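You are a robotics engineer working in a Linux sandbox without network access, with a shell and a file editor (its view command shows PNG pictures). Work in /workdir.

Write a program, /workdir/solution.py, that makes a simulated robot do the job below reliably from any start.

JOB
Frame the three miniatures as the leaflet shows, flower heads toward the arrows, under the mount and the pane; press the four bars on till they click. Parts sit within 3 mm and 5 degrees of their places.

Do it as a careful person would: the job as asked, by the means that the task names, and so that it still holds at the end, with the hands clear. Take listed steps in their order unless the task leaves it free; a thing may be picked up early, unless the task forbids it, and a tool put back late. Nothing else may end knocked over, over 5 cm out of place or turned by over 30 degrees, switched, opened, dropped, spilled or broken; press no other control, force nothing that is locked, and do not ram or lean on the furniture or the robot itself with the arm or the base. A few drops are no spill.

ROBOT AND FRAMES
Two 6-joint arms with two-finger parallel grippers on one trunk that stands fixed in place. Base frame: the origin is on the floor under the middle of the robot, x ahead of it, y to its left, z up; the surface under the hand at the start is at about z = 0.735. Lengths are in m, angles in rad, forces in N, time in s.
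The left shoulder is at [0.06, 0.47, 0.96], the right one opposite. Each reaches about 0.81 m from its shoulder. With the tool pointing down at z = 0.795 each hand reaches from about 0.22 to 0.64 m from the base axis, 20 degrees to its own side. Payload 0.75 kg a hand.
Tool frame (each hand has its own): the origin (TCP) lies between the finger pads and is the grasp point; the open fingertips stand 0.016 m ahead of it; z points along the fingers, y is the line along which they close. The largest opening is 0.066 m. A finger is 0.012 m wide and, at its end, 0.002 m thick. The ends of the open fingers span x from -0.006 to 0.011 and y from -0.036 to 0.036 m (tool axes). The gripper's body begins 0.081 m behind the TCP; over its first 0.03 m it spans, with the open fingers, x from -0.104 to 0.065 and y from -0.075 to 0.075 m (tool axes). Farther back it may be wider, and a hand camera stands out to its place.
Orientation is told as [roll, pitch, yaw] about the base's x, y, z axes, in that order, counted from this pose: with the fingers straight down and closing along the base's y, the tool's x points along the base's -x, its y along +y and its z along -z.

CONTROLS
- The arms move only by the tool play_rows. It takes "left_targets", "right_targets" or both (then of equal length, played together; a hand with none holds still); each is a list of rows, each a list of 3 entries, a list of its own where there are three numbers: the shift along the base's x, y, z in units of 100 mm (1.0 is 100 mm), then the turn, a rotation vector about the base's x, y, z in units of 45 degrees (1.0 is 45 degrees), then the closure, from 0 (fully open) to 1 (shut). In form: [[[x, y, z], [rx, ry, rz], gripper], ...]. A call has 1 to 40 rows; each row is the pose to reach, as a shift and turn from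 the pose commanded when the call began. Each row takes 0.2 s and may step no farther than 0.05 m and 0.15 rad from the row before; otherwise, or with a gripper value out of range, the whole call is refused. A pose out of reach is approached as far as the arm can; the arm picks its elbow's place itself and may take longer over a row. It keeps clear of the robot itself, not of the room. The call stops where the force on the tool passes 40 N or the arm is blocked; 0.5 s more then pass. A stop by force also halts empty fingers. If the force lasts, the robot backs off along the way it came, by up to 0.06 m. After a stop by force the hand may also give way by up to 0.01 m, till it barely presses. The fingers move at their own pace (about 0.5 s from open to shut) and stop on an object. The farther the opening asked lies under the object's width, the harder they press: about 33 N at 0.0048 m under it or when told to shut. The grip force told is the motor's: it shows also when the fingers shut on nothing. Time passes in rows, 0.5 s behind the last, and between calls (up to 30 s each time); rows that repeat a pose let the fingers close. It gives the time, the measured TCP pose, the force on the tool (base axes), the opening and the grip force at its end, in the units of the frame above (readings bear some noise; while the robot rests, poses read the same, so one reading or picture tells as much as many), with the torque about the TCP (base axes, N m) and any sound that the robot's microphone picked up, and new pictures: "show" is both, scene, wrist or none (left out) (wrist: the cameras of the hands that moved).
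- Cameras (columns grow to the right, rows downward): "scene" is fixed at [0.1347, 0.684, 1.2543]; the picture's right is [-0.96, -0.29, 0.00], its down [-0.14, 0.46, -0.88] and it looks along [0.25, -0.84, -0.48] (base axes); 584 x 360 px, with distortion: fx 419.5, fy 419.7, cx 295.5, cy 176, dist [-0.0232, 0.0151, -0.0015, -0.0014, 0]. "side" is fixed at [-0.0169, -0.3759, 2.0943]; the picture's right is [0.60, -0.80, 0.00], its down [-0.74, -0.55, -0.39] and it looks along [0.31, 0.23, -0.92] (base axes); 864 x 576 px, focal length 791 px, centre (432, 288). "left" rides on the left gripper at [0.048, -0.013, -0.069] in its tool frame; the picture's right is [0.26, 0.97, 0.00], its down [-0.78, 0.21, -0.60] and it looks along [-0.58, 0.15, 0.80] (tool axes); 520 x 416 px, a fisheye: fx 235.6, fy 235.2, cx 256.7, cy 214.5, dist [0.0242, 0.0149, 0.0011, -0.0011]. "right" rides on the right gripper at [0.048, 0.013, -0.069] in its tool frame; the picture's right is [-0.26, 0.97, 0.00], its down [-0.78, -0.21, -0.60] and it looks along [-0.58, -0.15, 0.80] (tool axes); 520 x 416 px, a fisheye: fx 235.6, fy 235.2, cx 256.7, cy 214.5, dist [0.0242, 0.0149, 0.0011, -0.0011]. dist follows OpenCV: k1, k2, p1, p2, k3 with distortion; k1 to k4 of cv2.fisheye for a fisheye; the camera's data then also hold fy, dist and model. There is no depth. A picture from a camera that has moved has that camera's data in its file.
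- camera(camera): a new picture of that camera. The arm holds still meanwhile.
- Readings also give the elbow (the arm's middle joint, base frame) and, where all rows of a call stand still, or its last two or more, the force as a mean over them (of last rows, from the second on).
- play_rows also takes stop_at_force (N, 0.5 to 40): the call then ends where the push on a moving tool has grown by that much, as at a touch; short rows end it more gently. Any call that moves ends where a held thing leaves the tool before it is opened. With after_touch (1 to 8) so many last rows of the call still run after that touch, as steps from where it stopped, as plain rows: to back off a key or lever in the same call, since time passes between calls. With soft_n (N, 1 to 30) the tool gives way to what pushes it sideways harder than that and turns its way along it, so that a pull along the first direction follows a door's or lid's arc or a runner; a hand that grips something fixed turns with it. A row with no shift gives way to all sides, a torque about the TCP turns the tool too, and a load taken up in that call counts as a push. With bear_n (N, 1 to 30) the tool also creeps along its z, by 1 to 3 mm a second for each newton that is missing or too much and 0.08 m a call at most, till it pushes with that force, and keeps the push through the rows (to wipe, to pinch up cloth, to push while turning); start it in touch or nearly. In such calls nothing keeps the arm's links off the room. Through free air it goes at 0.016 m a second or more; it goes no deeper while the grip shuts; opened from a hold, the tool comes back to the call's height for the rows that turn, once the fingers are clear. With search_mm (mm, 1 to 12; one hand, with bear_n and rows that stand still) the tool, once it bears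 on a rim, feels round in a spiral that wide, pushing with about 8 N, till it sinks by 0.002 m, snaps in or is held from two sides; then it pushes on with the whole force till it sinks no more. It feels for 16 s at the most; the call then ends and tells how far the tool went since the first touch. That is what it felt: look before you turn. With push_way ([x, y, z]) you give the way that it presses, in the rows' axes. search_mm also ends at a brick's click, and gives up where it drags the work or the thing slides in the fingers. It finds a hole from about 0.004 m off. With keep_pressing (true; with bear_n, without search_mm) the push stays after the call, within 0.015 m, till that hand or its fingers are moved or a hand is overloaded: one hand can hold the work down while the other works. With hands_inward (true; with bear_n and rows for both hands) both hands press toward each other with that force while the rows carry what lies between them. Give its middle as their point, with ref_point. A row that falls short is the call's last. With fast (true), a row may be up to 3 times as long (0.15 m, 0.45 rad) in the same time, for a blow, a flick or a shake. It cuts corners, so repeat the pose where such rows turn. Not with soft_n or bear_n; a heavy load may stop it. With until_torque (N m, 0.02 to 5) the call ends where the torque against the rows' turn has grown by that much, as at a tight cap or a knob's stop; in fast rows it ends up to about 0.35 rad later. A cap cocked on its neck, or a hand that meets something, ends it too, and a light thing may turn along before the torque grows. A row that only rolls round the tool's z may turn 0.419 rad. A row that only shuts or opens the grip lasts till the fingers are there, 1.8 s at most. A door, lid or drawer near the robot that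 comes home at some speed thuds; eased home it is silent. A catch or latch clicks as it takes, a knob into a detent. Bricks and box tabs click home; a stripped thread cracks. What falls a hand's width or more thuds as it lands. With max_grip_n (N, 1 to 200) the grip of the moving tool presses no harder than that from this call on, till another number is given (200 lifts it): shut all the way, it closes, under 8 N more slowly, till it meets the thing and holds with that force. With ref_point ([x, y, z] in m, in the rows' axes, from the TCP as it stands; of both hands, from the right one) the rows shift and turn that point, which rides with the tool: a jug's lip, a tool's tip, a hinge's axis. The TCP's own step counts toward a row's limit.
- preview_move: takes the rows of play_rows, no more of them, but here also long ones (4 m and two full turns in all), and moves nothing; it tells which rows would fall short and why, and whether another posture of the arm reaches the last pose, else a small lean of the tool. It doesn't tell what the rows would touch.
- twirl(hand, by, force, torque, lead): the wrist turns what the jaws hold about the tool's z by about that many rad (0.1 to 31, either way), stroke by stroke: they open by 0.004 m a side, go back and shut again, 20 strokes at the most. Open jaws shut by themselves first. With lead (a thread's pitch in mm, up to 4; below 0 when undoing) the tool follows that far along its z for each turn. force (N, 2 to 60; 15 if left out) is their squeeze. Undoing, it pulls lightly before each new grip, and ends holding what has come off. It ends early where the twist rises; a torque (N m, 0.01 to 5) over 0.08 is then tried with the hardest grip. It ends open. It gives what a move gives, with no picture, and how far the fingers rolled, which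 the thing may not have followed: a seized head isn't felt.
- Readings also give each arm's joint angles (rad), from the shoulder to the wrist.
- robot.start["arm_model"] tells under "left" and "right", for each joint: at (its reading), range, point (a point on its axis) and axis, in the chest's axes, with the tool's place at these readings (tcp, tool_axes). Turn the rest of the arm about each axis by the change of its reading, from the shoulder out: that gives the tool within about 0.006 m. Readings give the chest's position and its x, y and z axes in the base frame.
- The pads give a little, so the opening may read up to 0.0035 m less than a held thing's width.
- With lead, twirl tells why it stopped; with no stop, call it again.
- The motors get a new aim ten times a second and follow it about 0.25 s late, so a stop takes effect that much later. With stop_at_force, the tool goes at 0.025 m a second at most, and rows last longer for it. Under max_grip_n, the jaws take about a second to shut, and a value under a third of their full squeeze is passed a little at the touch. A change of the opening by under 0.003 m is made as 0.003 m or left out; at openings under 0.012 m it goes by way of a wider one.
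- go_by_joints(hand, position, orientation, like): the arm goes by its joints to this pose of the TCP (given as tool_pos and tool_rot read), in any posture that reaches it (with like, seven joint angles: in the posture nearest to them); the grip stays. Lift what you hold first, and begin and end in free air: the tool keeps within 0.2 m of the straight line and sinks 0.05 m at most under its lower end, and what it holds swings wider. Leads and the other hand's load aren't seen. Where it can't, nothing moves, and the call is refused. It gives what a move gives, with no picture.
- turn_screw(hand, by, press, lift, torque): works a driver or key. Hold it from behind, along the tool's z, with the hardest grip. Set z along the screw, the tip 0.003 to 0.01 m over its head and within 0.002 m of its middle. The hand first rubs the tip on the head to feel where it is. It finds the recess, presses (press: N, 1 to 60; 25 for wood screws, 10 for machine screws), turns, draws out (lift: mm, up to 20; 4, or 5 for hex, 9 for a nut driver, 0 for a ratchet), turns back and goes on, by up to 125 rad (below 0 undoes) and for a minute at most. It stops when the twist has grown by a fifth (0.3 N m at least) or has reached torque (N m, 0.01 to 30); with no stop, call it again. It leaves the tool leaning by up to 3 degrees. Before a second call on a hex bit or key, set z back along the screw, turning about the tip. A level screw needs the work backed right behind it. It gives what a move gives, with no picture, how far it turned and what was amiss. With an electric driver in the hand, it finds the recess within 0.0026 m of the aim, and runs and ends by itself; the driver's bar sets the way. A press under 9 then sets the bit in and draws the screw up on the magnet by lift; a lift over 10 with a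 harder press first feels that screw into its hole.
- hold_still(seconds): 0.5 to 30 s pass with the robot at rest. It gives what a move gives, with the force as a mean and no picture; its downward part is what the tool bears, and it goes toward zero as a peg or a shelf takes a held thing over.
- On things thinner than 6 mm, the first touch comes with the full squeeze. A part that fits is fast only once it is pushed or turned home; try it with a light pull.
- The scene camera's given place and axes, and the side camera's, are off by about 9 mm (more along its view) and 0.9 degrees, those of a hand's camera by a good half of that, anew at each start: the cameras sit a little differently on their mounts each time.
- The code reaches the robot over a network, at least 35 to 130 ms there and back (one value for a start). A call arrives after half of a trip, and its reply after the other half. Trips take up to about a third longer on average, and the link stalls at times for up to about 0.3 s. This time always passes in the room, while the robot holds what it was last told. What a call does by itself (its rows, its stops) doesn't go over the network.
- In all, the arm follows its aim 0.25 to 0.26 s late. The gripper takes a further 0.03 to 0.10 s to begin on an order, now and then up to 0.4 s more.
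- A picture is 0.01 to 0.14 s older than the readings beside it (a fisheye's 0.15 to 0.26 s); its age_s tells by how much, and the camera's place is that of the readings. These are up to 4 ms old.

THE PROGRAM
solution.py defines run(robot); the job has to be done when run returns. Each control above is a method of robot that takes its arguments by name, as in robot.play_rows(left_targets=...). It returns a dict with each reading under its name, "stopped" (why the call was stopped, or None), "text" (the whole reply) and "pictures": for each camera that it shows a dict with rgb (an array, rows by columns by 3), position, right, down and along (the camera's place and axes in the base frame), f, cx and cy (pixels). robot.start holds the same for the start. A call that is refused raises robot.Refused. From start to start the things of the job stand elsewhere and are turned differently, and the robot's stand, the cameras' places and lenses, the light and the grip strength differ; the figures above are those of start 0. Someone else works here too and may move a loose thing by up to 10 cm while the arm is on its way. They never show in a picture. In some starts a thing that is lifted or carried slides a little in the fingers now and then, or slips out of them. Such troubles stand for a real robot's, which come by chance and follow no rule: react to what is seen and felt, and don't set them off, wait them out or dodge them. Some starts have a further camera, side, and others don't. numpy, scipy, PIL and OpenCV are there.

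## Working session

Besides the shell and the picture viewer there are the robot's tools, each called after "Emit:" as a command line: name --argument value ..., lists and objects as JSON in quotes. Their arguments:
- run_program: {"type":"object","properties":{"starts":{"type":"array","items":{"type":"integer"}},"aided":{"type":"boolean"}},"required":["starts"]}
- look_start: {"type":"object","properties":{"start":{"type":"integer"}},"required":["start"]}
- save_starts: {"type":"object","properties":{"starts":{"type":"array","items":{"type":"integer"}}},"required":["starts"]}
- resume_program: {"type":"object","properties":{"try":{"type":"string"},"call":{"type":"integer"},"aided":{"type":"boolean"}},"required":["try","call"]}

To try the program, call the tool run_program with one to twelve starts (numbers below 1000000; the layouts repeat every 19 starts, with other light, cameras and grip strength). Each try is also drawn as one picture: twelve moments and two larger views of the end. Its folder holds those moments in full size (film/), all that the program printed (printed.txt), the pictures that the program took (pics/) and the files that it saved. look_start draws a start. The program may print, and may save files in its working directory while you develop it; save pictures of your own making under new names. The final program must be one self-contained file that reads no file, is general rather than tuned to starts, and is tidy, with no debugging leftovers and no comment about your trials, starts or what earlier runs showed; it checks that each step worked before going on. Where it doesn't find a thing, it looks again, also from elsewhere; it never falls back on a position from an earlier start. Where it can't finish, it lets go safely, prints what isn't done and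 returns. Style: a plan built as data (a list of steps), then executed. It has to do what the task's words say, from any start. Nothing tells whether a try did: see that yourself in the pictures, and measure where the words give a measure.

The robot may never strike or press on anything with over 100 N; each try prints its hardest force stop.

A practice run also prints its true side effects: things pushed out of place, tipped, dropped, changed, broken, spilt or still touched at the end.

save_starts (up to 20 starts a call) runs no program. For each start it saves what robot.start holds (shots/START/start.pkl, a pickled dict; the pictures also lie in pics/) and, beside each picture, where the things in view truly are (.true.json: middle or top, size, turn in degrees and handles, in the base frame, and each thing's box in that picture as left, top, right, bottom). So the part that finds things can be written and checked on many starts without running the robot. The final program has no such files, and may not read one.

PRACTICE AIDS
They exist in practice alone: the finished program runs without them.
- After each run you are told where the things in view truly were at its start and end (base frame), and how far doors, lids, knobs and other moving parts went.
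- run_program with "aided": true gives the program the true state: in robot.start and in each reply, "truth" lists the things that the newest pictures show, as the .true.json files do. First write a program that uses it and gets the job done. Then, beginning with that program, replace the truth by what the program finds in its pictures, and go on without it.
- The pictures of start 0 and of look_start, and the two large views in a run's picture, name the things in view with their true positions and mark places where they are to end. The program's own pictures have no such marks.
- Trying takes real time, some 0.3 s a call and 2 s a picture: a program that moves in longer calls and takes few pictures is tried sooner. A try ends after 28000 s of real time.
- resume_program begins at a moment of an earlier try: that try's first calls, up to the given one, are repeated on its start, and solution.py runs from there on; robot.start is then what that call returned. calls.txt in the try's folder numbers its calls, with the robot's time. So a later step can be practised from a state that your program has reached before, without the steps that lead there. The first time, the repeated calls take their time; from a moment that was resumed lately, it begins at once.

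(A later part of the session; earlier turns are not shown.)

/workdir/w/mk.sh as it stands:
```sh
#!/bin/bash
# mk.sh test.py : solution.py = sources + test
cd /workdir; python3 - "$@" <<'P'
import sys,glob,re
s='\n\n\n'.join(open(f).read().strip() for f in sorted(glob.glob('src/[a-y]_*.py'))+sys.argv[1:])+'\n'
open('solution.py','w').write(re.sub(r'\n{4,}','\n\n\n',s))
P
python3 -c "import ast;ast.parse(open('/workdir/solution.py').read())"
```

```bash
cd /workdir; w/mk.sh; cmp solution.py w/final_046.py && echo same; wc -l src/*.py; ls runs | tail -30
```

```text
same
   120 src/a_geom.py
   291 src/b_shapes.py
   304 src/c_track.py
   145 src/d_arm.py
   274 src/e_scene.py
   276 src/f_things.py
    84 src/g_move.py
   268 src/h_plan.py
   321 src/i_skills.py
   325 src/j_job.py
  2408 total
044_start272
044_start273
044_start274
044_start275
044_start276
044_start277
046_start272
046_start275
046_start278
046_start279
046_start280
046_start281
046_start282
046_start283
046_start284
046_start285
046_start286
046_start287
048_start280
048_start281
048_start286
048_start312
048_start313
048_start314
048_start315
048_start316
048_start317
048_start318
048_start319
048_start320
```

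```bash
cd /workdir; cat src/i_skills.py
```

```text
# ---------------------------------------------------------------- skills

TIP_POINTS = FINGERTIPS + np.array([(20, 0, 0), (-10, 17, 0), (-10, -17, 0)]) * MM


class Worker:
    """Looks, moves, picks, lays and presses."""

    def __init__(self, robot):
        self.scene, self.kit = Scene(), Kit()
        self.hands = [Hand(robot, self.scene, side) for side in ("left", "right")]
        self.clicks_counted = 0
        for fixed in (self.kit.table, self.kit.trunk):
            self.scene.put(fixed, fixed.rest, spread(0.01, 0.01))

    def clicks(self):
        return sum(hand.arm.snaps for hand in self.hands)

    def look(self, hand, *loose):
        """Takes a picture and follows the things in it, of which some may have moved. Gives it and their fits."""
        view, fits, load = hand.picture(), {}, hand.load()
        for thing in sorted(self.scene.things, key=lambda thing: (thing is not load, -len(thing.shape.boxes))):
            if len(thing.shape.points) and self.scene.knows(thing) and norm(gap(thing.now(), hand.now())[:3]) < 0.4:
                leeway = thing.lying(5, 3) if thing in loose else None
                if thing is load:
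                    leeway = spread([4, 0.2, 4], [1, 8, 1], inv(load.pose) @ pose(FINGERTIPS))
                fits[thing] = self.scene.track(hand, view, thing, leeway)
        return view, {thing: fit for thing, fit in fits.items() if fit}

    def lose(self, thing, reason):
        thing.lost_at, thing.seated = thing.now(), False
        (thing.original if isinstance(thing, Upset) else thing).losses += 1
        self.scene.forget(thing)
        raise Trouble(f"the {thing.name} {reason}")

    def confirm(self, hand, thing):
        """Looks whether a thing is still in its place.

        One that was missed and then found there again is believed, and so is a board, which a held sheet can hide.
        """
        view, fits = self.look(hand, thing)
        believed = thing.back_in_place() or thing.invisible or thing in self.kit.boards
        if not (believed or (thing in fits and thing.confirmed(view, fits[thing]))):
            self.lose(thing, "is not where it was")

    def go(self, hand, path, free=True):
        arrived, part = hand.arm.follow(path, free), hand.load()
        reason = hand.arm.reply["stopped"] or "it could not reach its goal"
        if part and not arrived:
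            self.jaws(hand, 0)
        if part and hand.arm.opening < part.width - 6 * MM:
            part.patience, part.astray = PATIENCE_AFTER_FALL, True
            self.lose(part, f"slipped out of the {hand.side} hand")
        if not arrived:
            hand.shunned.append(hand.chain.forward(path[-1] + hand.errors[:6])[0])
            raise Trouble(f"the {hand.side} hand stopped: {reason}")

    def steer(self, hand, goal, free=True):
        self.go(hand, joint_path(hand, line(hand.now(), goal), hand.arm.angles), free)

    def fly(self, hand, goal):
        path = flight(hand, goal)
        if path is None:
            hand.shunned.append(goal)
            raise Trouble(f"the {hand.side} hand has no clear way to its goal")
        self.go(hand, path)

    def park(self, hand):
        goal = pose((0.3, np.copysign(0.52, hand.chain.shoulder[1]), 0.92), leaning_down(0))
        if norm(gap(hand.now(), goal)[:3]) > 0.05:
            self.fly(hand, goal)

    def travel(self, hand, goal, opening=None):
        """Takes the other hand out of the way and this one to a pose, setting empty jaws on the way."""
        self.park(next(other for other in self.hands if other is not hand))
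        if opening is not None and not hand.load():
            hand.arm.closure = 1 - opening / FULL_OPENING
        self.fly(hand, goal)

    def jaws(self, hand, opening):
        hand.arm.closure = 1 - opening / FULL_OPENING
        hand.arm.play([hand.arm.aim])

    def nudge(self, hand, goal, points, free=True):
        """A small move by the joints that promise the least error at some points that ride with the tool.

        A joint that slides comes to rest a little off, the more so after a very short slide.
        """
        tool, rates = hand.now(), hand.error_rates()[:, :6]
        weights = np.array([1, 1, 0.5])
        rows = np.vstack([weights[:, None] * (tool[:3, :3] @ (rates[:3] + np.cross(rates[3:].T, point).T))
                          for point in points] + [0.08 * tool[:3, :3] @ rates[3:]])
        wanted = np.r_[((carry(goal, points) - carry(tool, points)) * weights).ravel(), 0.08 * gap(tool, goal)[3:]]
        options = []
        for chosen in itertools.product((0, 1), repeat=6):
            if any(chosen):
                step = np.linalg.lstsq(rows * chosen, wanted, rcond=1e-6)[0] * chosen
                slip = np.interp(np.abs(step), [0.001, 0.005], [0.0025, 0.0012]) * chosen
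                options.append((norm(wanted - rows @ step) ** 2 + norm(rows * slip) ** 2, step))
        self.go(hand, [hand.arm.angles + min(options, key=lambda option: option[0])[1]], free)

    def settle(self, hand, goal, points, sideways, upward, free=True):
        """Nudges the tool until some points that ride with it are near their goal. Tells whether they were at once."""
        for count in range(8):
            off = np.abs(carry(goal, points) - carry(hand.now(), points))
            if off[:, :2].max() < sideways and off[:, 2].max() < upward:
                break
            self.nudge(hand, goal, points, free)
        return count == 0

    def grasp(self, hand, thing, grip, width):
        """Comes down round a thing, looking on the way, and shuts the jaws where it has this width."""
        planned, opening = thing.now(), opening_for(width)
        top = thing.shape.size[2] - carry(grip, FINGERTIPS)[2] + 5 * MM * abs(grip[2, 0])
        points = carry(inv(grip), thing.shape.corners.clip(-0.05, 0.05))

        def over(height):
            return raised(thing.now() @ grip, height)

        self.travel(hand, over(0.075), opening)
        for height in (top + 0.02, top + 0.005):
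            self.confirm(hand, thing)
            change = gap(planned, thing.now())
            if norm(change[:3]) > 0.015 or norm(change[3:]) > 8 * DEG:
                if isinstance(thing, BlankMiniature):
                    self.lose(thing, "may have been a glint")
                raise Trouble(f"the {thing.name} lies otherwise than it seemed from afar")
            self.steer(hand, over(height))
        for height, sideways, upward in np.array([(top / MM + 3.5, 1.1, 1.5), (0, 2, 0.7), (0, 2, 1)]) * MM:
            self.settle(hand, over(height), points, sideways, upward, free=height > 0)
            if thing not in self.look(hand)[1] and not thing.invisible:
                self.steer(hand, raised(hand.now(), 0.03))
                self.lose(thing, "moved as the fingers came down")
        self.jaws(hand, 0)
        if abs(hand.arm.opening - width + 1.5 * MM) > 3.5 * MM + 10 * MM * abs(grip[2, 1]):
            self.jaws(hand, opening)
            hand.shunned.append(hand.now())
            self.lose(thing, "was not caught by the jaws")

    def pick(self, hand, part, grip):
        """Grasps a part and lifts it. One that swings down in the jaws, and would drag, is set down again."""
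        roll = abs(grip[2, 1]) / DEG
        self.grasp(hand, part, grip, part.width)
        held = inv(hand.now()) @ part.now()
        held[1, 3] -= carry(held, part.shape.size * Z_AXIS / 2)[1]
        doubt = spread([0.8, 0.3, 0.8 + roll / 10], [0.8 + roll / 2, 1, 1], inv(held) @ pose(FINGERTIPS))
        self.scene.put(part, held, doubt, hand)
        self.look(hand)
        start, corners = hand.now(), carry(part.now(), part.shape.corners)
        self.steer(hand, raised(start, 0.03))
        self.look(hand)
        if (carry(part.now(), part.shape.corners) - corners)[:, 2].min() < 0.015:
            self.steer(hand, start, free=False)
            self.jaws(hand, part.opening)
            self.scene.put(part, start @ held, part.lying(3, 2))
            self.steer(hand, raised(start, 0.035))
            part.astray = True
            raise Trouble(f"the {part.name} swung down in the jaws")
        part.patience = type(part).patience

    def lay(self, part, leg):
        """Carries a held part over its place and lowers it, anew if it lands on a rim. Tells whether it got down.

        A sinking hand tends to stray away from its shoulder, so it aims a little short.
        """
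        hand, framed = leg.hand, leg.support is self.kit.frame
        rims, proud, play = (part.rims, part.proud, 0.5 * MM) if framed else ((0,), MM, 2.5 * MM)
        self.travel(hand, leg.over(part, rims[0] + 0.04))
        self.confirm(hand, leg.support)
        short = 0.4 * MM * unit(carry(inv(leg.target()), hand.chain.shoulder) * (1, 1, 0))
        for along in np.array([0, 0, 0, 0.6, -0.6, 0, 1, -1, 0]) * MM:
            aim, rim = replace(leg, place=leg.place @ pose(short + along * X_AXIS)), rims[-1]
            if part.misfit(aim.target())[2] > rim + 1.5 * MM:
                rim = rims[0]
                leg.check_grip(part)
                self.steer(hand, aim.over(part, rim + 0.014))
                self.confirm(hand, leg.support)
            for _ in range(3):
                leg.check_grip(part)
                self.settle(hand, aim.over(part, rim + 0.0025), part.corners_held(), play, 1.3 * MM)
                self.look(hand)
                if part.misfit(aim.target())[0] < 1.4 * play:
                    break
            if self.lower(part, aim, rims[-1], proud, play):
                return True
        return False

    def lower(self, part, leg, rim, proud, play):
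        """Lowers a part in short steps. Tells whether it is down, or at least too deep inside the rim to be lifted.

        Where it lands on something that stands above the rim, it is shoved to and fro along its length to drop in.
        """
        stalls = shove = 0
        for _ in range(15):
            before, aim = part.misfit(leg.target())[1], replace(leg, place=leg.place @ pose(shove * X_AXIS))
            self.nudge(leg.hand, aim.over(part, max(before - 3 * MM, proud - MM)), part.corners_held(), free=False)
            self.scene.loosen(self.kit.frame, spread([0.2, 0.2, 0], [0, 0, 0.1]))
            self.look(leg.hand, leg.support)
            aside, lowest, highest = part.misfit(leg.target())
            inside = (lowest + highest) / 2 < rim - 1.8 * MM and rim > proud + 2 * MM
            if highest < proud + 1.3 * MM if inside else (highest < proud + 2.5 * MM and aside < 1.5 * play):
                return True
            stalled = lowest > before - 0.7 * MM
            stalls = stalls + stalled if stalled or not shove else 0
            shove = -1.4 * MM * np.sign((inv(leg.target()) @ part.now())[0, 3]) * (stalled and lowest > rim + 3 * MM)
            if leg.slid(part) or stalls >= (6 if inside else 4 if shove else 2):
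                break
        return inside

    def release(self, part, leg):
        """Opens the jaws, but not so far that they wedge, rises and looks how the part lies."""
        hand, opening = leg.hand, min(part.opening, part.width + 8 * MM)
        self.jaws(hand, opening)
        if hand.arm.opening < opening - 2 * MM:
            self.jaws(hand, max(hand.arm.opening - MM, part.width + 2 * MM))
        at = inv(leg.target()) @ part.now()
        laid = leg.place @ flat(*at[:2, 3], 0, yaw_of(at))
        self.scene.put(part, laid, spread([0.7, 0.7, 1.5], [1.5, 1, 1]), leg.support)
        part.seated, part.astray, part.lost_at = part.framed, False, None
        self.steer(hand, raised(hand.now(), 0.035))
        self.confirm(hand, part)
        aside, _, highest = part.misfit(leg.target())
        part.seated = part.framed and (part.shape.glassy or (aside < 2.2 * MM and highest < part.proud + 3.3 * MM))

    def put_down(self, part):
        for places in (resting_places, free_places):
            leg = route(self.scene, part, places(self.scene, self.kit, part))[1]
            if leg:
                self.lay(part, leg)
                return self.release(part, leg)
        raise Trouble(f"there is no place to put the {part.name} down")

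    def turn_over(self, upset):
        """Takes up a part that has fallen over, tips it past its balance on a free place and lets it down there."""
        others = self.scene.besides(upset)
        if upset.holder not in self.hands:
            upset.patience -= 1
            grips, awkward = leaning_grips(upset.holds())
            awkward += [(tipped(upset, grip)[1] / (6 * MM)) ** 2 for grip in grips]
            grips = np.vstack([upset.rolled(grips, roll) for roll in upset.rolls])
            awkward = np.concatenate([awkward + (roll / (4 * DEG)) ** 2 for roll in upset.rolls])
            hand, column = easiest(self.hands, [upset.now() @ grips], upset.opening, others, awkward)
            self.pick(hand, upset, grips[column])
        hand = upset.holder
        goal = tipping_pose(self.scene, self.kit, upset)
        self.travel(hand, raised(goal, 0.01))
        self.settle(hand, goal, TIP_POINTS, 4 * MM, 1.2 * MM, free=False)
        self.jaws(hand, upset.opening)
        self.scene.forget(upset)
        upset.original.lost_at = upset.now()
        self.steer(hand, raised(pose(-0.03 * goal[:3, 2] * (1, 1, 0)) @ goal, 5 * MM))

    def rake(self, part):
        """Sets the shut fingertips on a part and draws it into the open, off what it leans on or lies against."""
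        part.patience, top = PATIENCE_AFTER_FALL, carry(part.now(), part.shape.size * Z_AXIS)
        way, hand, axes = raker(self.scene, part, top)
        self.travel(hand, raised(touching(top, axes), 0.06), TOUCH_OPENING)
        self.look(hand)
        for height in (0.045, 0.035, 0.025):
            self.settle(hand, raised(touching(top, axes), height), TIP_POINTS, 2 * MM, 1.5 * MM)
        for shift in np.arange(-40, 41, 5).clip(0) * MM:
            lowest = touching((*(top + shift * way)[:2], TABLE), axes)
            self.steer(hand, raised(lowest, max(gap(lowest, hand.now())[2] - 6.5 * MM, 0)), free=False)
        self.steer(hand, raised(hand.now(), 0.04))
        self.lose(part, "was drawn aside")

    def let_go(self, hand):
        """Lowers what the hand holds onto whatever is beneath it, and opens the jaws."""
        part, drops = hand.load(), np.arange(0, 0.4, 2 * MM)
        points = carry_all(np.array([raised(hand.now(), -drop) for drop in drops]),
                           np.vstack([hand.bulk(), carry(part.pose, part.shape.points)]))
        drop = drops[(distances(points, self.scene.besides(part)).min(1) < 2 * MM).argmax()]
        hand.arm.follow(joint_path(hand, line(hand.now(), raised(hand.now(), -drop)), hand.arm.angles), free=False)
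        self.jaws(hand, part.opening)
        self.scene.put(part, part.now(), part.lying(5, 3))

    def touch(self, hand, axes, thing, point):
        """Sets the shut fingertips down lightly on a point of the frame or of a thing in it. Gives their height."""
        def over(height):
            return raised(touching(carry(thing.now(), point), axes), height)

        self.travel(hand, over(0.04), TOUCH_OPENING)
        self.confirm(hand, self.kit.frame)
        self.steer(hand, over(0.014))
        self.look(hand)
        self.settle(hand, over(0.006), TIP_POINTS, 1.2 * MM, 1.5 * MM)
        for height in (0.002, -0.002, -0.004):
            self.nudge(hand, over(height), TIP_POINTS, free=False)
        return carry(hand.now(), FINGERTIPS)[2] - self.kit.frame.now()[2, 3]

    def rub(self, hand, shifts):
        """Moves the fingertips along a level track while they bear on what they touch, leading them where they lag."""
        start = hand.now()
        for shift in shifts:
            goal, lead = pose(shift) @ start, -3 * MM * Z_AXIS
            for _ in range(3):
                self.steer(hand, pose(lead) @ goal, free=False)
                lag = gap(hand.now(), goal)[:3] * (1, 1, 0)
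                if norm(lag) < MM:
                    break
                lead = lead + lag.clip(-3 * MM, 3 * MM)

    def rub_about(self, hand, size):
        """Rubs to and fro across and along the frame, so that a part that lies on a rim drops in."""
        track = np.array([(0, 1, 0), (0, -1, 0), (0, 0, 0), (1, 0, 0), (-1, 0, 0), (0, 0, 0)])
        self.rub(hand, size * track @ self.kit.frame.now()[:3, :3].T)

    def bear_down(self, hand):
        """Pushes straight down, harder and harder, until there is a click. Tells whether there was one."""
        arm, snaps, start, aim = hand.arm, hand.arm.snaps, hand.now(), hand.arm.aim
        for _ in range(13):
            drift = carry(hand.now(), FINGERTIPS) - carry(start, FINGERTIPS)
            aim = pose((-0.7 * drift[0], -0.7 * drift[1], -3 * MM)) @ aim
            if arm.snaps > snaps or norm(drift) > 6 * MM or not arm.play([aim]):
                break
        return arm.snaps > snaps

    def lift_off(self, hand):
        self.steer(hand, raised(hand.now(), 0.035))
        self.scene.loosen(self.kit.frame, spread([1.5, 1.5, 0], [0, 0, 0.8]))
        self.confirm(hand, self.kit.frame)
```

```bash
cd /workdir; cat src/j_job.py
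```

```text
# ---------------------------------------------------------------- the job

TABLE_SPOTS = [(0.3, -0.03), (0.51, -0.08), (0.52, -0.28), (0.55, -0.47), (0.3, -0.42), (0.3, -0.22),
               (0.3, 0.1), (0.48, 0.2), (0.48, 0.38), (0.3, 0.35)]
SEARCH_AREA = np.array([(-0.17, -0.25), (0.3, 0.25)])
LEAFLET_AREA = np.array([(0, -0.2), (0.3, 0.2)])
WALL_PIECE = 33.6 * MM
PANE_SHARE = 0.185
WAYS_TO_LOOK = [(0.235, 0), (0.19, 35 * DEG), (0.19, -35 * DEG)]
SIDE_STEPS = np.array([(0, 0.08), (0.06, 0.03), (0.06, -0.04), (0, -0.08), (-0.02, 0)])


class Framer(Worker):
    """The steps of the job, each of which makes one attempt."""

    def look_at(self, spot, distance, yaw, lean=None):
        """Looks at a spot of the table. Gives the hand and its picture, or nothing if no hand gets there."""
        axes = leaning_down(yaw, -np.interp(spot[0], (0.3, 0.65), (0, 33 * DEG)) if lean is None else lean)
        tool = pose((max(spot[0], 0.28), spot[1], TABLE) - distance * axes[:, 2], axes)
        for hand in sorted(self.hands, key=lambda hand: (bool(hand.load()), abs(hand.chain.shoulder[1] - spot[1]))):
            room = distances(carry(tool, hand.bulk()), self.scene.besides(hand.load())).min()
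            if room > 0.012 and strain(hand, hand.chain.wrist(tool)) < np.inf and hand.can_take(tool, FULL_OPENING):
                self.travel(hand, tool, FULL_OPENING)
                return hand, self.look(hand)[0]
        return None, None

    def searches(self, thing, spot):
        """What to look for, in which area, beside which things and on what.

        A part that was lost may have fallen over, and may lie on the frame or on other parts. Those of its own kind
        are masked lest they be taken for it, but for the miniatures, which their flowers tell apart.
        """
        kit, scene = self.kit, self.scene
        if thing is kit.leaflet:
            spot = kit.frame.now()[:2, 3]
        area = spot + (LEAFLET_AREA if thing is kit.leaflet else SEARCH_AREA)
        yield thing, *area, scene.things
        if isinstance(thing, Part) and thing.lost_at is not None and scene.knows(kit.frame):
            alike = [part for part in kit.parts if type(part) is type(thing) is not Miniature
                     and (scene.knows(part) or part.fast)]
            sides = kit.frame_sides if isinstance(thing, Bar) else []
            frame_area = kit.frame.now()[:2, 3] + np.array([[-1], [1]]) * (0.125 + 0.7 * thing.shape.size[0])
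            for upset in thing.upsets:
                yield upset, *area, [kit.frame, *alike]
            yield thing, *frame_area, alike, not thing.shape.glassy, kit.frame
            for upset in thing.upsets[:1]:
                yield upset, *frame_area, alike + sides, True, kit.frame
            for guise in () if thing.shape.glassy else (thing, *thing.upsets[:1]):
                yield guise, *area, [kit.frame, *alike], True

    def search(self, hand, view, thing, spot):
        """Searches a picture about a spot, last for a blank square, which a glint can mimic. Gives what it found."""
        ways = sorted(self.searches(thing, spot), key=lambda way: isinstance(way[0], BlankMiniature))
        return next((way[0] for way in ways if self.scene.discover(hand, view, *way)), None)

    def trace_pane(self, spot):
        """Looks for the pane about a spot from several sides, as it hardly shows on the frame and glints hide it."""
        kit, frame, pane, sights = self.kit, self.kit.frame, self.kit.pane, []
        if hand := self.look_at(frame.now()[:2, 3], 0.2, 0)[0]:
            self.confirm(hand, frame)
        for step in SIDE_STEPS:
            hand, view = self.look_at(spot + step, 0.19, 0)
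            if hand:
                sights.append((view, inv(frame.now()) @ hand.camera()))
        beneath = self.scene.besides(pane, kit.trunk, kit.leaflet, kit.room_wall)
        at, share = likeliest_rest(pane, [(view, frame.now() @ eye) for view, eye in sights], spot, beneath)
        if share > PANE_SHARE and self.over_frame(at):
            self.scene.put(pane, inv(frame.now()) @ at, spread([1.5, 1, 0.7], [1.5, 0.5, 0.7]), frame)
        elif share > PANE_SHARE:
            self.scene.put(pane, at, pane.lying(3, 2))

    def recover_pane(self):
        """Finds a lost pane. If it may have fallen into its seat, where it doesn't show, it will be felt for there."""
        frame, pane = self.kit.frame, self.kit.pane
        self.trace_pane(pane.lost_at[:2, 3])
        aloft = (inv(frame.now()) @ pane.lost_at)[2, 3] > 24 * MM
        if not self.scene.knows(pane) and aloft and self.over_frame(pane.lost_at, 0.05):
            self.scene.put(pane, pane.seats[0], spread([3, 3, 1], 1), frame)
        if self.scene.knows(pane):
            pane.seated = pane.framed and norm(pane.pose[:2, 3]) < 6 * MM and abs(pane.pose[1, 0]) < 2.5 * DEG

    def over_frame(self, at, margin=0):
        frame = self.kit.frame
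        return (abs(inv(frame.now()) @ at)[:2, 3] < frame.shape.size[:2] + margin).all()

    def find(self, things, also=()):
        """Looks for things, first where they were lost and then all over the table, and for some more on the way."""
        located = self.scene.located
        stops = [(thing.lost_at[:2, 3], way, ()) for thing in things if thing.lost_at is not None and not located(thing)
                 for way in np.roll(WAYS_TO_LOOK, 1 - thing.losses, 0)]
        stops += [(spot, way, () if way[1] else also) for way in WAYS_TO_LOOK for spot in TABLE_SPOTS]
        for spot, way, extra in stops:
            missing = [thing for thing in (*extra, *things) if not located(thing)]
            if not missing:
                return
            hand, view = self.look_at(spot, *way)
            for thing in missing if hand else ():
                found = self.search(hand, view, thing, spot)
                if found and thing.lost_at is None:
                    self.scene.spanned = np.vstack([self.scene.spanned, carry(thing.now(), thing.shape.hull)])
                elif found is thing and not thing.back_in_place():
                    thing.lost_at = None
        if not located(*things):
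            raise Trouble("not found: " + ", ".join(thing.name for thing in things if not located(thing)))

    def find_parts(self):
        """Finds the loose parts and, the first time, the boards; the one on which the pictures lie has stands."""
        kit = self.kit
        if kit.pane.lost_at is not None and not self.scene.knows(kit.pane):
            self.recover_pane()
        self.find(kit.loose_parts(), kit.boards)
        if kit.pictures_spot is None:
            kit.pictures_spot = np.median([part.now()[:3, 3] for part in (*kit.miniatures, kit.mount, kit.pane)], 0)
            with suppress(Trouble):
                self.find(kit.boards)
        for board in kit.boards:
            if self.scene.knows(board) and norm(board.now()[:3, 3] - kit.pictures_spot) < 0.15:
                board.shape = board_shape(stands=True)

    def stuck(self):
        """The parts beside the frame that could not be taken up where they lie."""
        return [part for part in self.kit.parts + self.kit.upsets if part.patience <= 0 and self.scene.knows(part)
                and part.holder not in self.hands and not self.over_frame(part.now())]

    def fallen(self):
        return [upset for upset in self.kit.upsets if self.scene.knows(upset)]

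    def read_leaflet(self):
        """Gives each miniature the seat in which the leaflet's drawing from above shows its flower.

        The leaflet stands at the back of the table, so the hands keep out of the room behind it from now on.
        """
        leaflet, wall, hues = self.kit.leaflet, self.kit.room_wall, []
        for distance, yaw in ((0.165, 0), (0.18, 20 * DEG), (0.18, -20 * DEG)):
            foot = carry(leaflet.now(), DRAWN_WINDOWS[1] * X_AXIS)
            hand, view = self.look_at(foot[:2], distance, yaw, -40 * DEG)
            at = hand and inv(hand.camera()) @ leaflet.now()
            if hand and view.shows(view.project(carry(at, DRAWN_WINDOWS))).all():
                hues.append(leaflet.hues(view, at))
                scores = {order: np.mean(hues, 0)[order, range(3)].sum() for order in itertools.permutations(range(3))}
                second, best = sorted(scores, key=scores.get)[-2:]
                if scores[best] > scores[second] + 0.03:
                    for miniature, window in zip(self.kit.miniatures, best):
                        miniature.seats = (flat((window - 1) * 60 * MM, 0, 13.8 * MM),)
                    self.scene.put(wall, leaflet.now() @ inv(leaflet.rest) @ wall.rest, spread(0.01, 0.01))
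                    return
        self.lose(leaflet, "could not be read")

    def overreach(self, reach):
        """How far the frame lies beyond where the nearer arm, stretched so far, gets to its middle."""
        x, y, _ = self.kit.frame.now()[:3, 3]
        ahead, across, _ = min((np.abs((x, y, 0) - hand.chain.shoulder) for hand in self.hands), key=norm)
        return ahead - np.sqrt(reach ** 2 - (across - 0.085) ** 2)

    def frame_is_near(self):
        return self.overreach(0.58) < 0 or any(bar.seated for bar in self.kit.bars)

    def pull_frame(self):
        """Takes the frame by its near wall, between two notches, and draws it as far as is needed and there is room."""
        frame = self.kit.frame
        for part in filter(None, (hand.load() for hand in self.hands)):
            self.put_down(part)
        others = [thing for thing in self.scene.besides(frame, self.kit.table) if thing.holder is not frame]
        outline = carry(frame.now(), frame.shape.points * (1, 1, 0.2))
        pulls = np.linspace(self.overreach(0.555), self.overreach(0.575), 6)
        pull = next((pull for pull in pulls if distances(outline - pull * X_AXIS, others).min() > 6 * MM), pulls[-1])
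        grips, awkward = leaning_grips([(0, np.pi / 2, -39 * MM, 16 * MM)])
        grips, away = np.vstack([pose(u * X_AXIS) @ grips for u in (-0.03, 0.03)]), pose(-pull * X_AXIS)
        tools = np.array([frame.now() @ grips, away @ frame.now() @ grips])
        hand, column = easiest(self.hands, tools, opening_for(WALL_PIECE), self.scene.things, np.tile(awkward, 2))
        self.grasp(hand, frame, grips[column], WALL_PIECE)
        start = hand.now()
        with suppress(Trouble):
            self.steer(hand, raised(away @ start, MM), free=False)
        self.jaws(hand, opening_for(WALL_PIECE))
        drawn = hand.now() @ inv(start) @ frame.pose
        self.scene.put(frame, flat(*drawn[:2, 3], frame.pose[2, 3], yaw_of(drawn)), frame.lying(3, 3))
        self.lift_off(hand)

    def next_leg(self, part):
        taken = [bar.pose[:3, 3] for bar in self.kit.bars if bar.seated]
        goals = [(self.kit.frame, seat) for seat in part.seats
                 if all(norm(seat[:3, 3] - spot) > 0.02 for spot in taken)]
        cost, leg = route(self.scene, part, goals)
        if cost > 2 * LEG_COST:
            cost, leg = route(self.scene, part, goals, resting_places(self.scene, self.kit, part))
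        if leg is None and part.holder not in self.hands:
            self.lose(part, "cannot be got at where it seemed to lie")
        if leg is None:
            raise Trouble(f"there is no way to bring the {part.name} to its place")
        return leg

    def bring(self, part):
        """Carries a part to its seat, or to a resting place on the way there."""
        if part.holder not in self.hands or not self.scene.knows(part):
            part.patience -= 1
            leg = self.next_leg(part)
            self.pick(leg.hand, part, leg.grip)
        leg = self.next_leg(part)
        self.clicks_counted, framed = self.clicks(), leg.support is self.kit.frame
        try:
            hopeless = (framed and part.held_too_deep()) or (not self.lay(part, leg) and framed)
        except Trouble:
            if part in self.scene.things or max(part.misfit(leg.target())) > 12 * MM:
                raise
            hopeless = False
        if hopeless:
            self.put_down(part)
            raise Trouble(f"the {part.name} does not go in from this grip")
        self.release(part, leg)
        if part.seated and isinstance(part, Miniature):
            self.build_in(part)

    def build_in(self, part):
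        """Counts a part as a piece of the frame from now on."""
        frame = self.kit.frame
        seat = min(part.seats, key=lambda seat: part.misfit(frame.now() @ seat)[0])
        part.pose = seat if isinstance(part, Bar) else flat(*part.pose[:2, 3], seat[2, 3], yaw_of(part.pose))
        part.seated = part.fast = True
        self.scene.forget(part)
        if part.inlaid:
            frame.shape = frame.shape.topped(part.inlaid, part.pose)

    def feel_pane(self):
        """Feels whether the pane lies lower than the frame's rim, and rubs it in while it doesn't.

        The rim is felt on both sides, since a pane that lies askew may cover it on one.
        """
        frame, mount, pane = self.kit.frame, self.kit.mount, self.kit.pane
        *rims, middle = np.array([(30, -40, 25), (-30, 40, 25), (0, 0, 24)]) * MM
        hand, axes = toucher(self.scene, carry(frame.now(), [*rims, middle]))
        levels = [self.touch(hand, axes, frame, rim) for rim in rims]
        level = min(np.mean(levels), min(levels) + 0.5 * MM)
        for enough, size in np.array([(1, 3), (0.7, 5), (0.5, 8), (0.4, 0)]) * MM:
            depth = level - self.touch(hand, axes, frame, middle)
            if depth > enough or not size:
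                break
            self.rub_about(hand, size)
            self.scene.loosen(mount, spread([1, 1, 0], [0, 0, 0.5]))
            self.lift_off(hand)
        self.lift_off(hand)
        if depth > 3.2 * MM:
            self.lose(pane, "is not in the frame")
        if depth <= enough:
            pane.pose, pane.seated = flat(*pane.pose[:2, 3], rims[0][2], yaw_of(pane.pose)), False
            self.trace_pane(frame.now()[:2, 3])
            raise Trouble("the pane lies on the rim")
        self.build_in(mount)
        self.build_in(pane)

    def press(self, bar):
        """Presses a bar on until it clicks. If it doesn't, its ends are rubbed onto their pins, or it is laid anew."""
        top, end = bar.shape.size * Z_AXIS, max(bar.shape.size[0] - 27 * MM, 0) * X_AXIS
        for loose_ends in ((), (top - end, top + end)):
            for point in loose_ends:
                hand, axes = toucher(self.scene, carry(bar.now(), [point]))
                self.touch(hand, axes, bar, point)
                self.rub_about(hand, 2 * MM)
                self.lift_off(hand)
            hand, axes = toucher(self.scene, carry(bar.now(), [top]))
            self.touch(hand, axes, bar, top)
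            if self.clicks() > self.clicks_counted or self.bear_down(hand):
                self.build_in(bar)
                return self.lift_off(hand)
            hand.shunned.append(hand.now())
            self.scene.loosen(bar, spread(1, 1))
            self.lift_off(hand)
        bar.seated = False

    def withdraw(self):
        """Puts down what is still held and takes both hands clear."""
        for hand in sorted(self.hands, key=lambda hand: hand.load() is None):
            for last_try in (False, False, True, True):
                with suppress(Trouble, hand.robot.Refused):
                    if hand.load() and last_try:
                        self.let_go(hand)
                    elif hand.load():
                        self.put_down(hand.load())
                    self.park(hand)
                    break


@dataclass
class Step:
    name: str
    attempt: Callable
    done: Callable
    tries: int


def make_plan(framer):
    kit = framer.kit

    def laying(part):
        return Step(f"lay the {part.name} in", partial(framer.bring, part), lambda: part.seated, 18)

    def pressing(bar):
        return Step(f"press the {bar.name} on", partial(framer.press, bar), lambda: bar.fast, 6)

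    return [
        Step("find the frame", partial(framer.find, [kit.frame]), lambda: framer.scene.knows(kit.frame), 3),
        Step("find the leaflet", partial(framer.find, [kit.leaflet]), lambda: framer.scene.knows(kit.leaflet), 3),
        Step("read the leaflet", framer.read_leaflet, lambda: all(part.seats for part in kit.miniatures), 3),
        Step("find the parts", framer.find_parts, lambda: framer.scene.located(*kit.loose_parts()), 3),
        Step("free what cannot be taken up", lambda: framer.rake(framer.stuck()[0]), lambda: not framer.stuck(), 5),
        Step("turn over what has fallen", lambda: framer.turn_over(framer.fallen()[0]),
             lambda: not framer.fallen(), 10),
        Step("bring the frame within reach", framer.pull_frame, framer.frame_is_near, 4),
        *map(laying, (*kit.miniatures, kit.mount, kit.pane)),
        Step("feel that the pane lies flat", framer.feel_pane, lambda: kit.pane.fast, 5),
        *(step for bar in kit.bars for step in (laying(bar), pressing(bar))),
    ]


def run(robot):
    framer = Framer(robot)
    plan = make_plan(framer)
    while (step := next((step for step in plan if not step.done()), None)) and step.tries:
        try:
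            step.attempt()
        except (Trouble, robot.Refused) as trouble:
            print(f"{step.name}: {trouble}")
        step.tries -= not step.done()
    framer.withdraw()
    print("Not done: " + "; ".join(step.name for step in plan if not step.done()) if step else "Done.")
```

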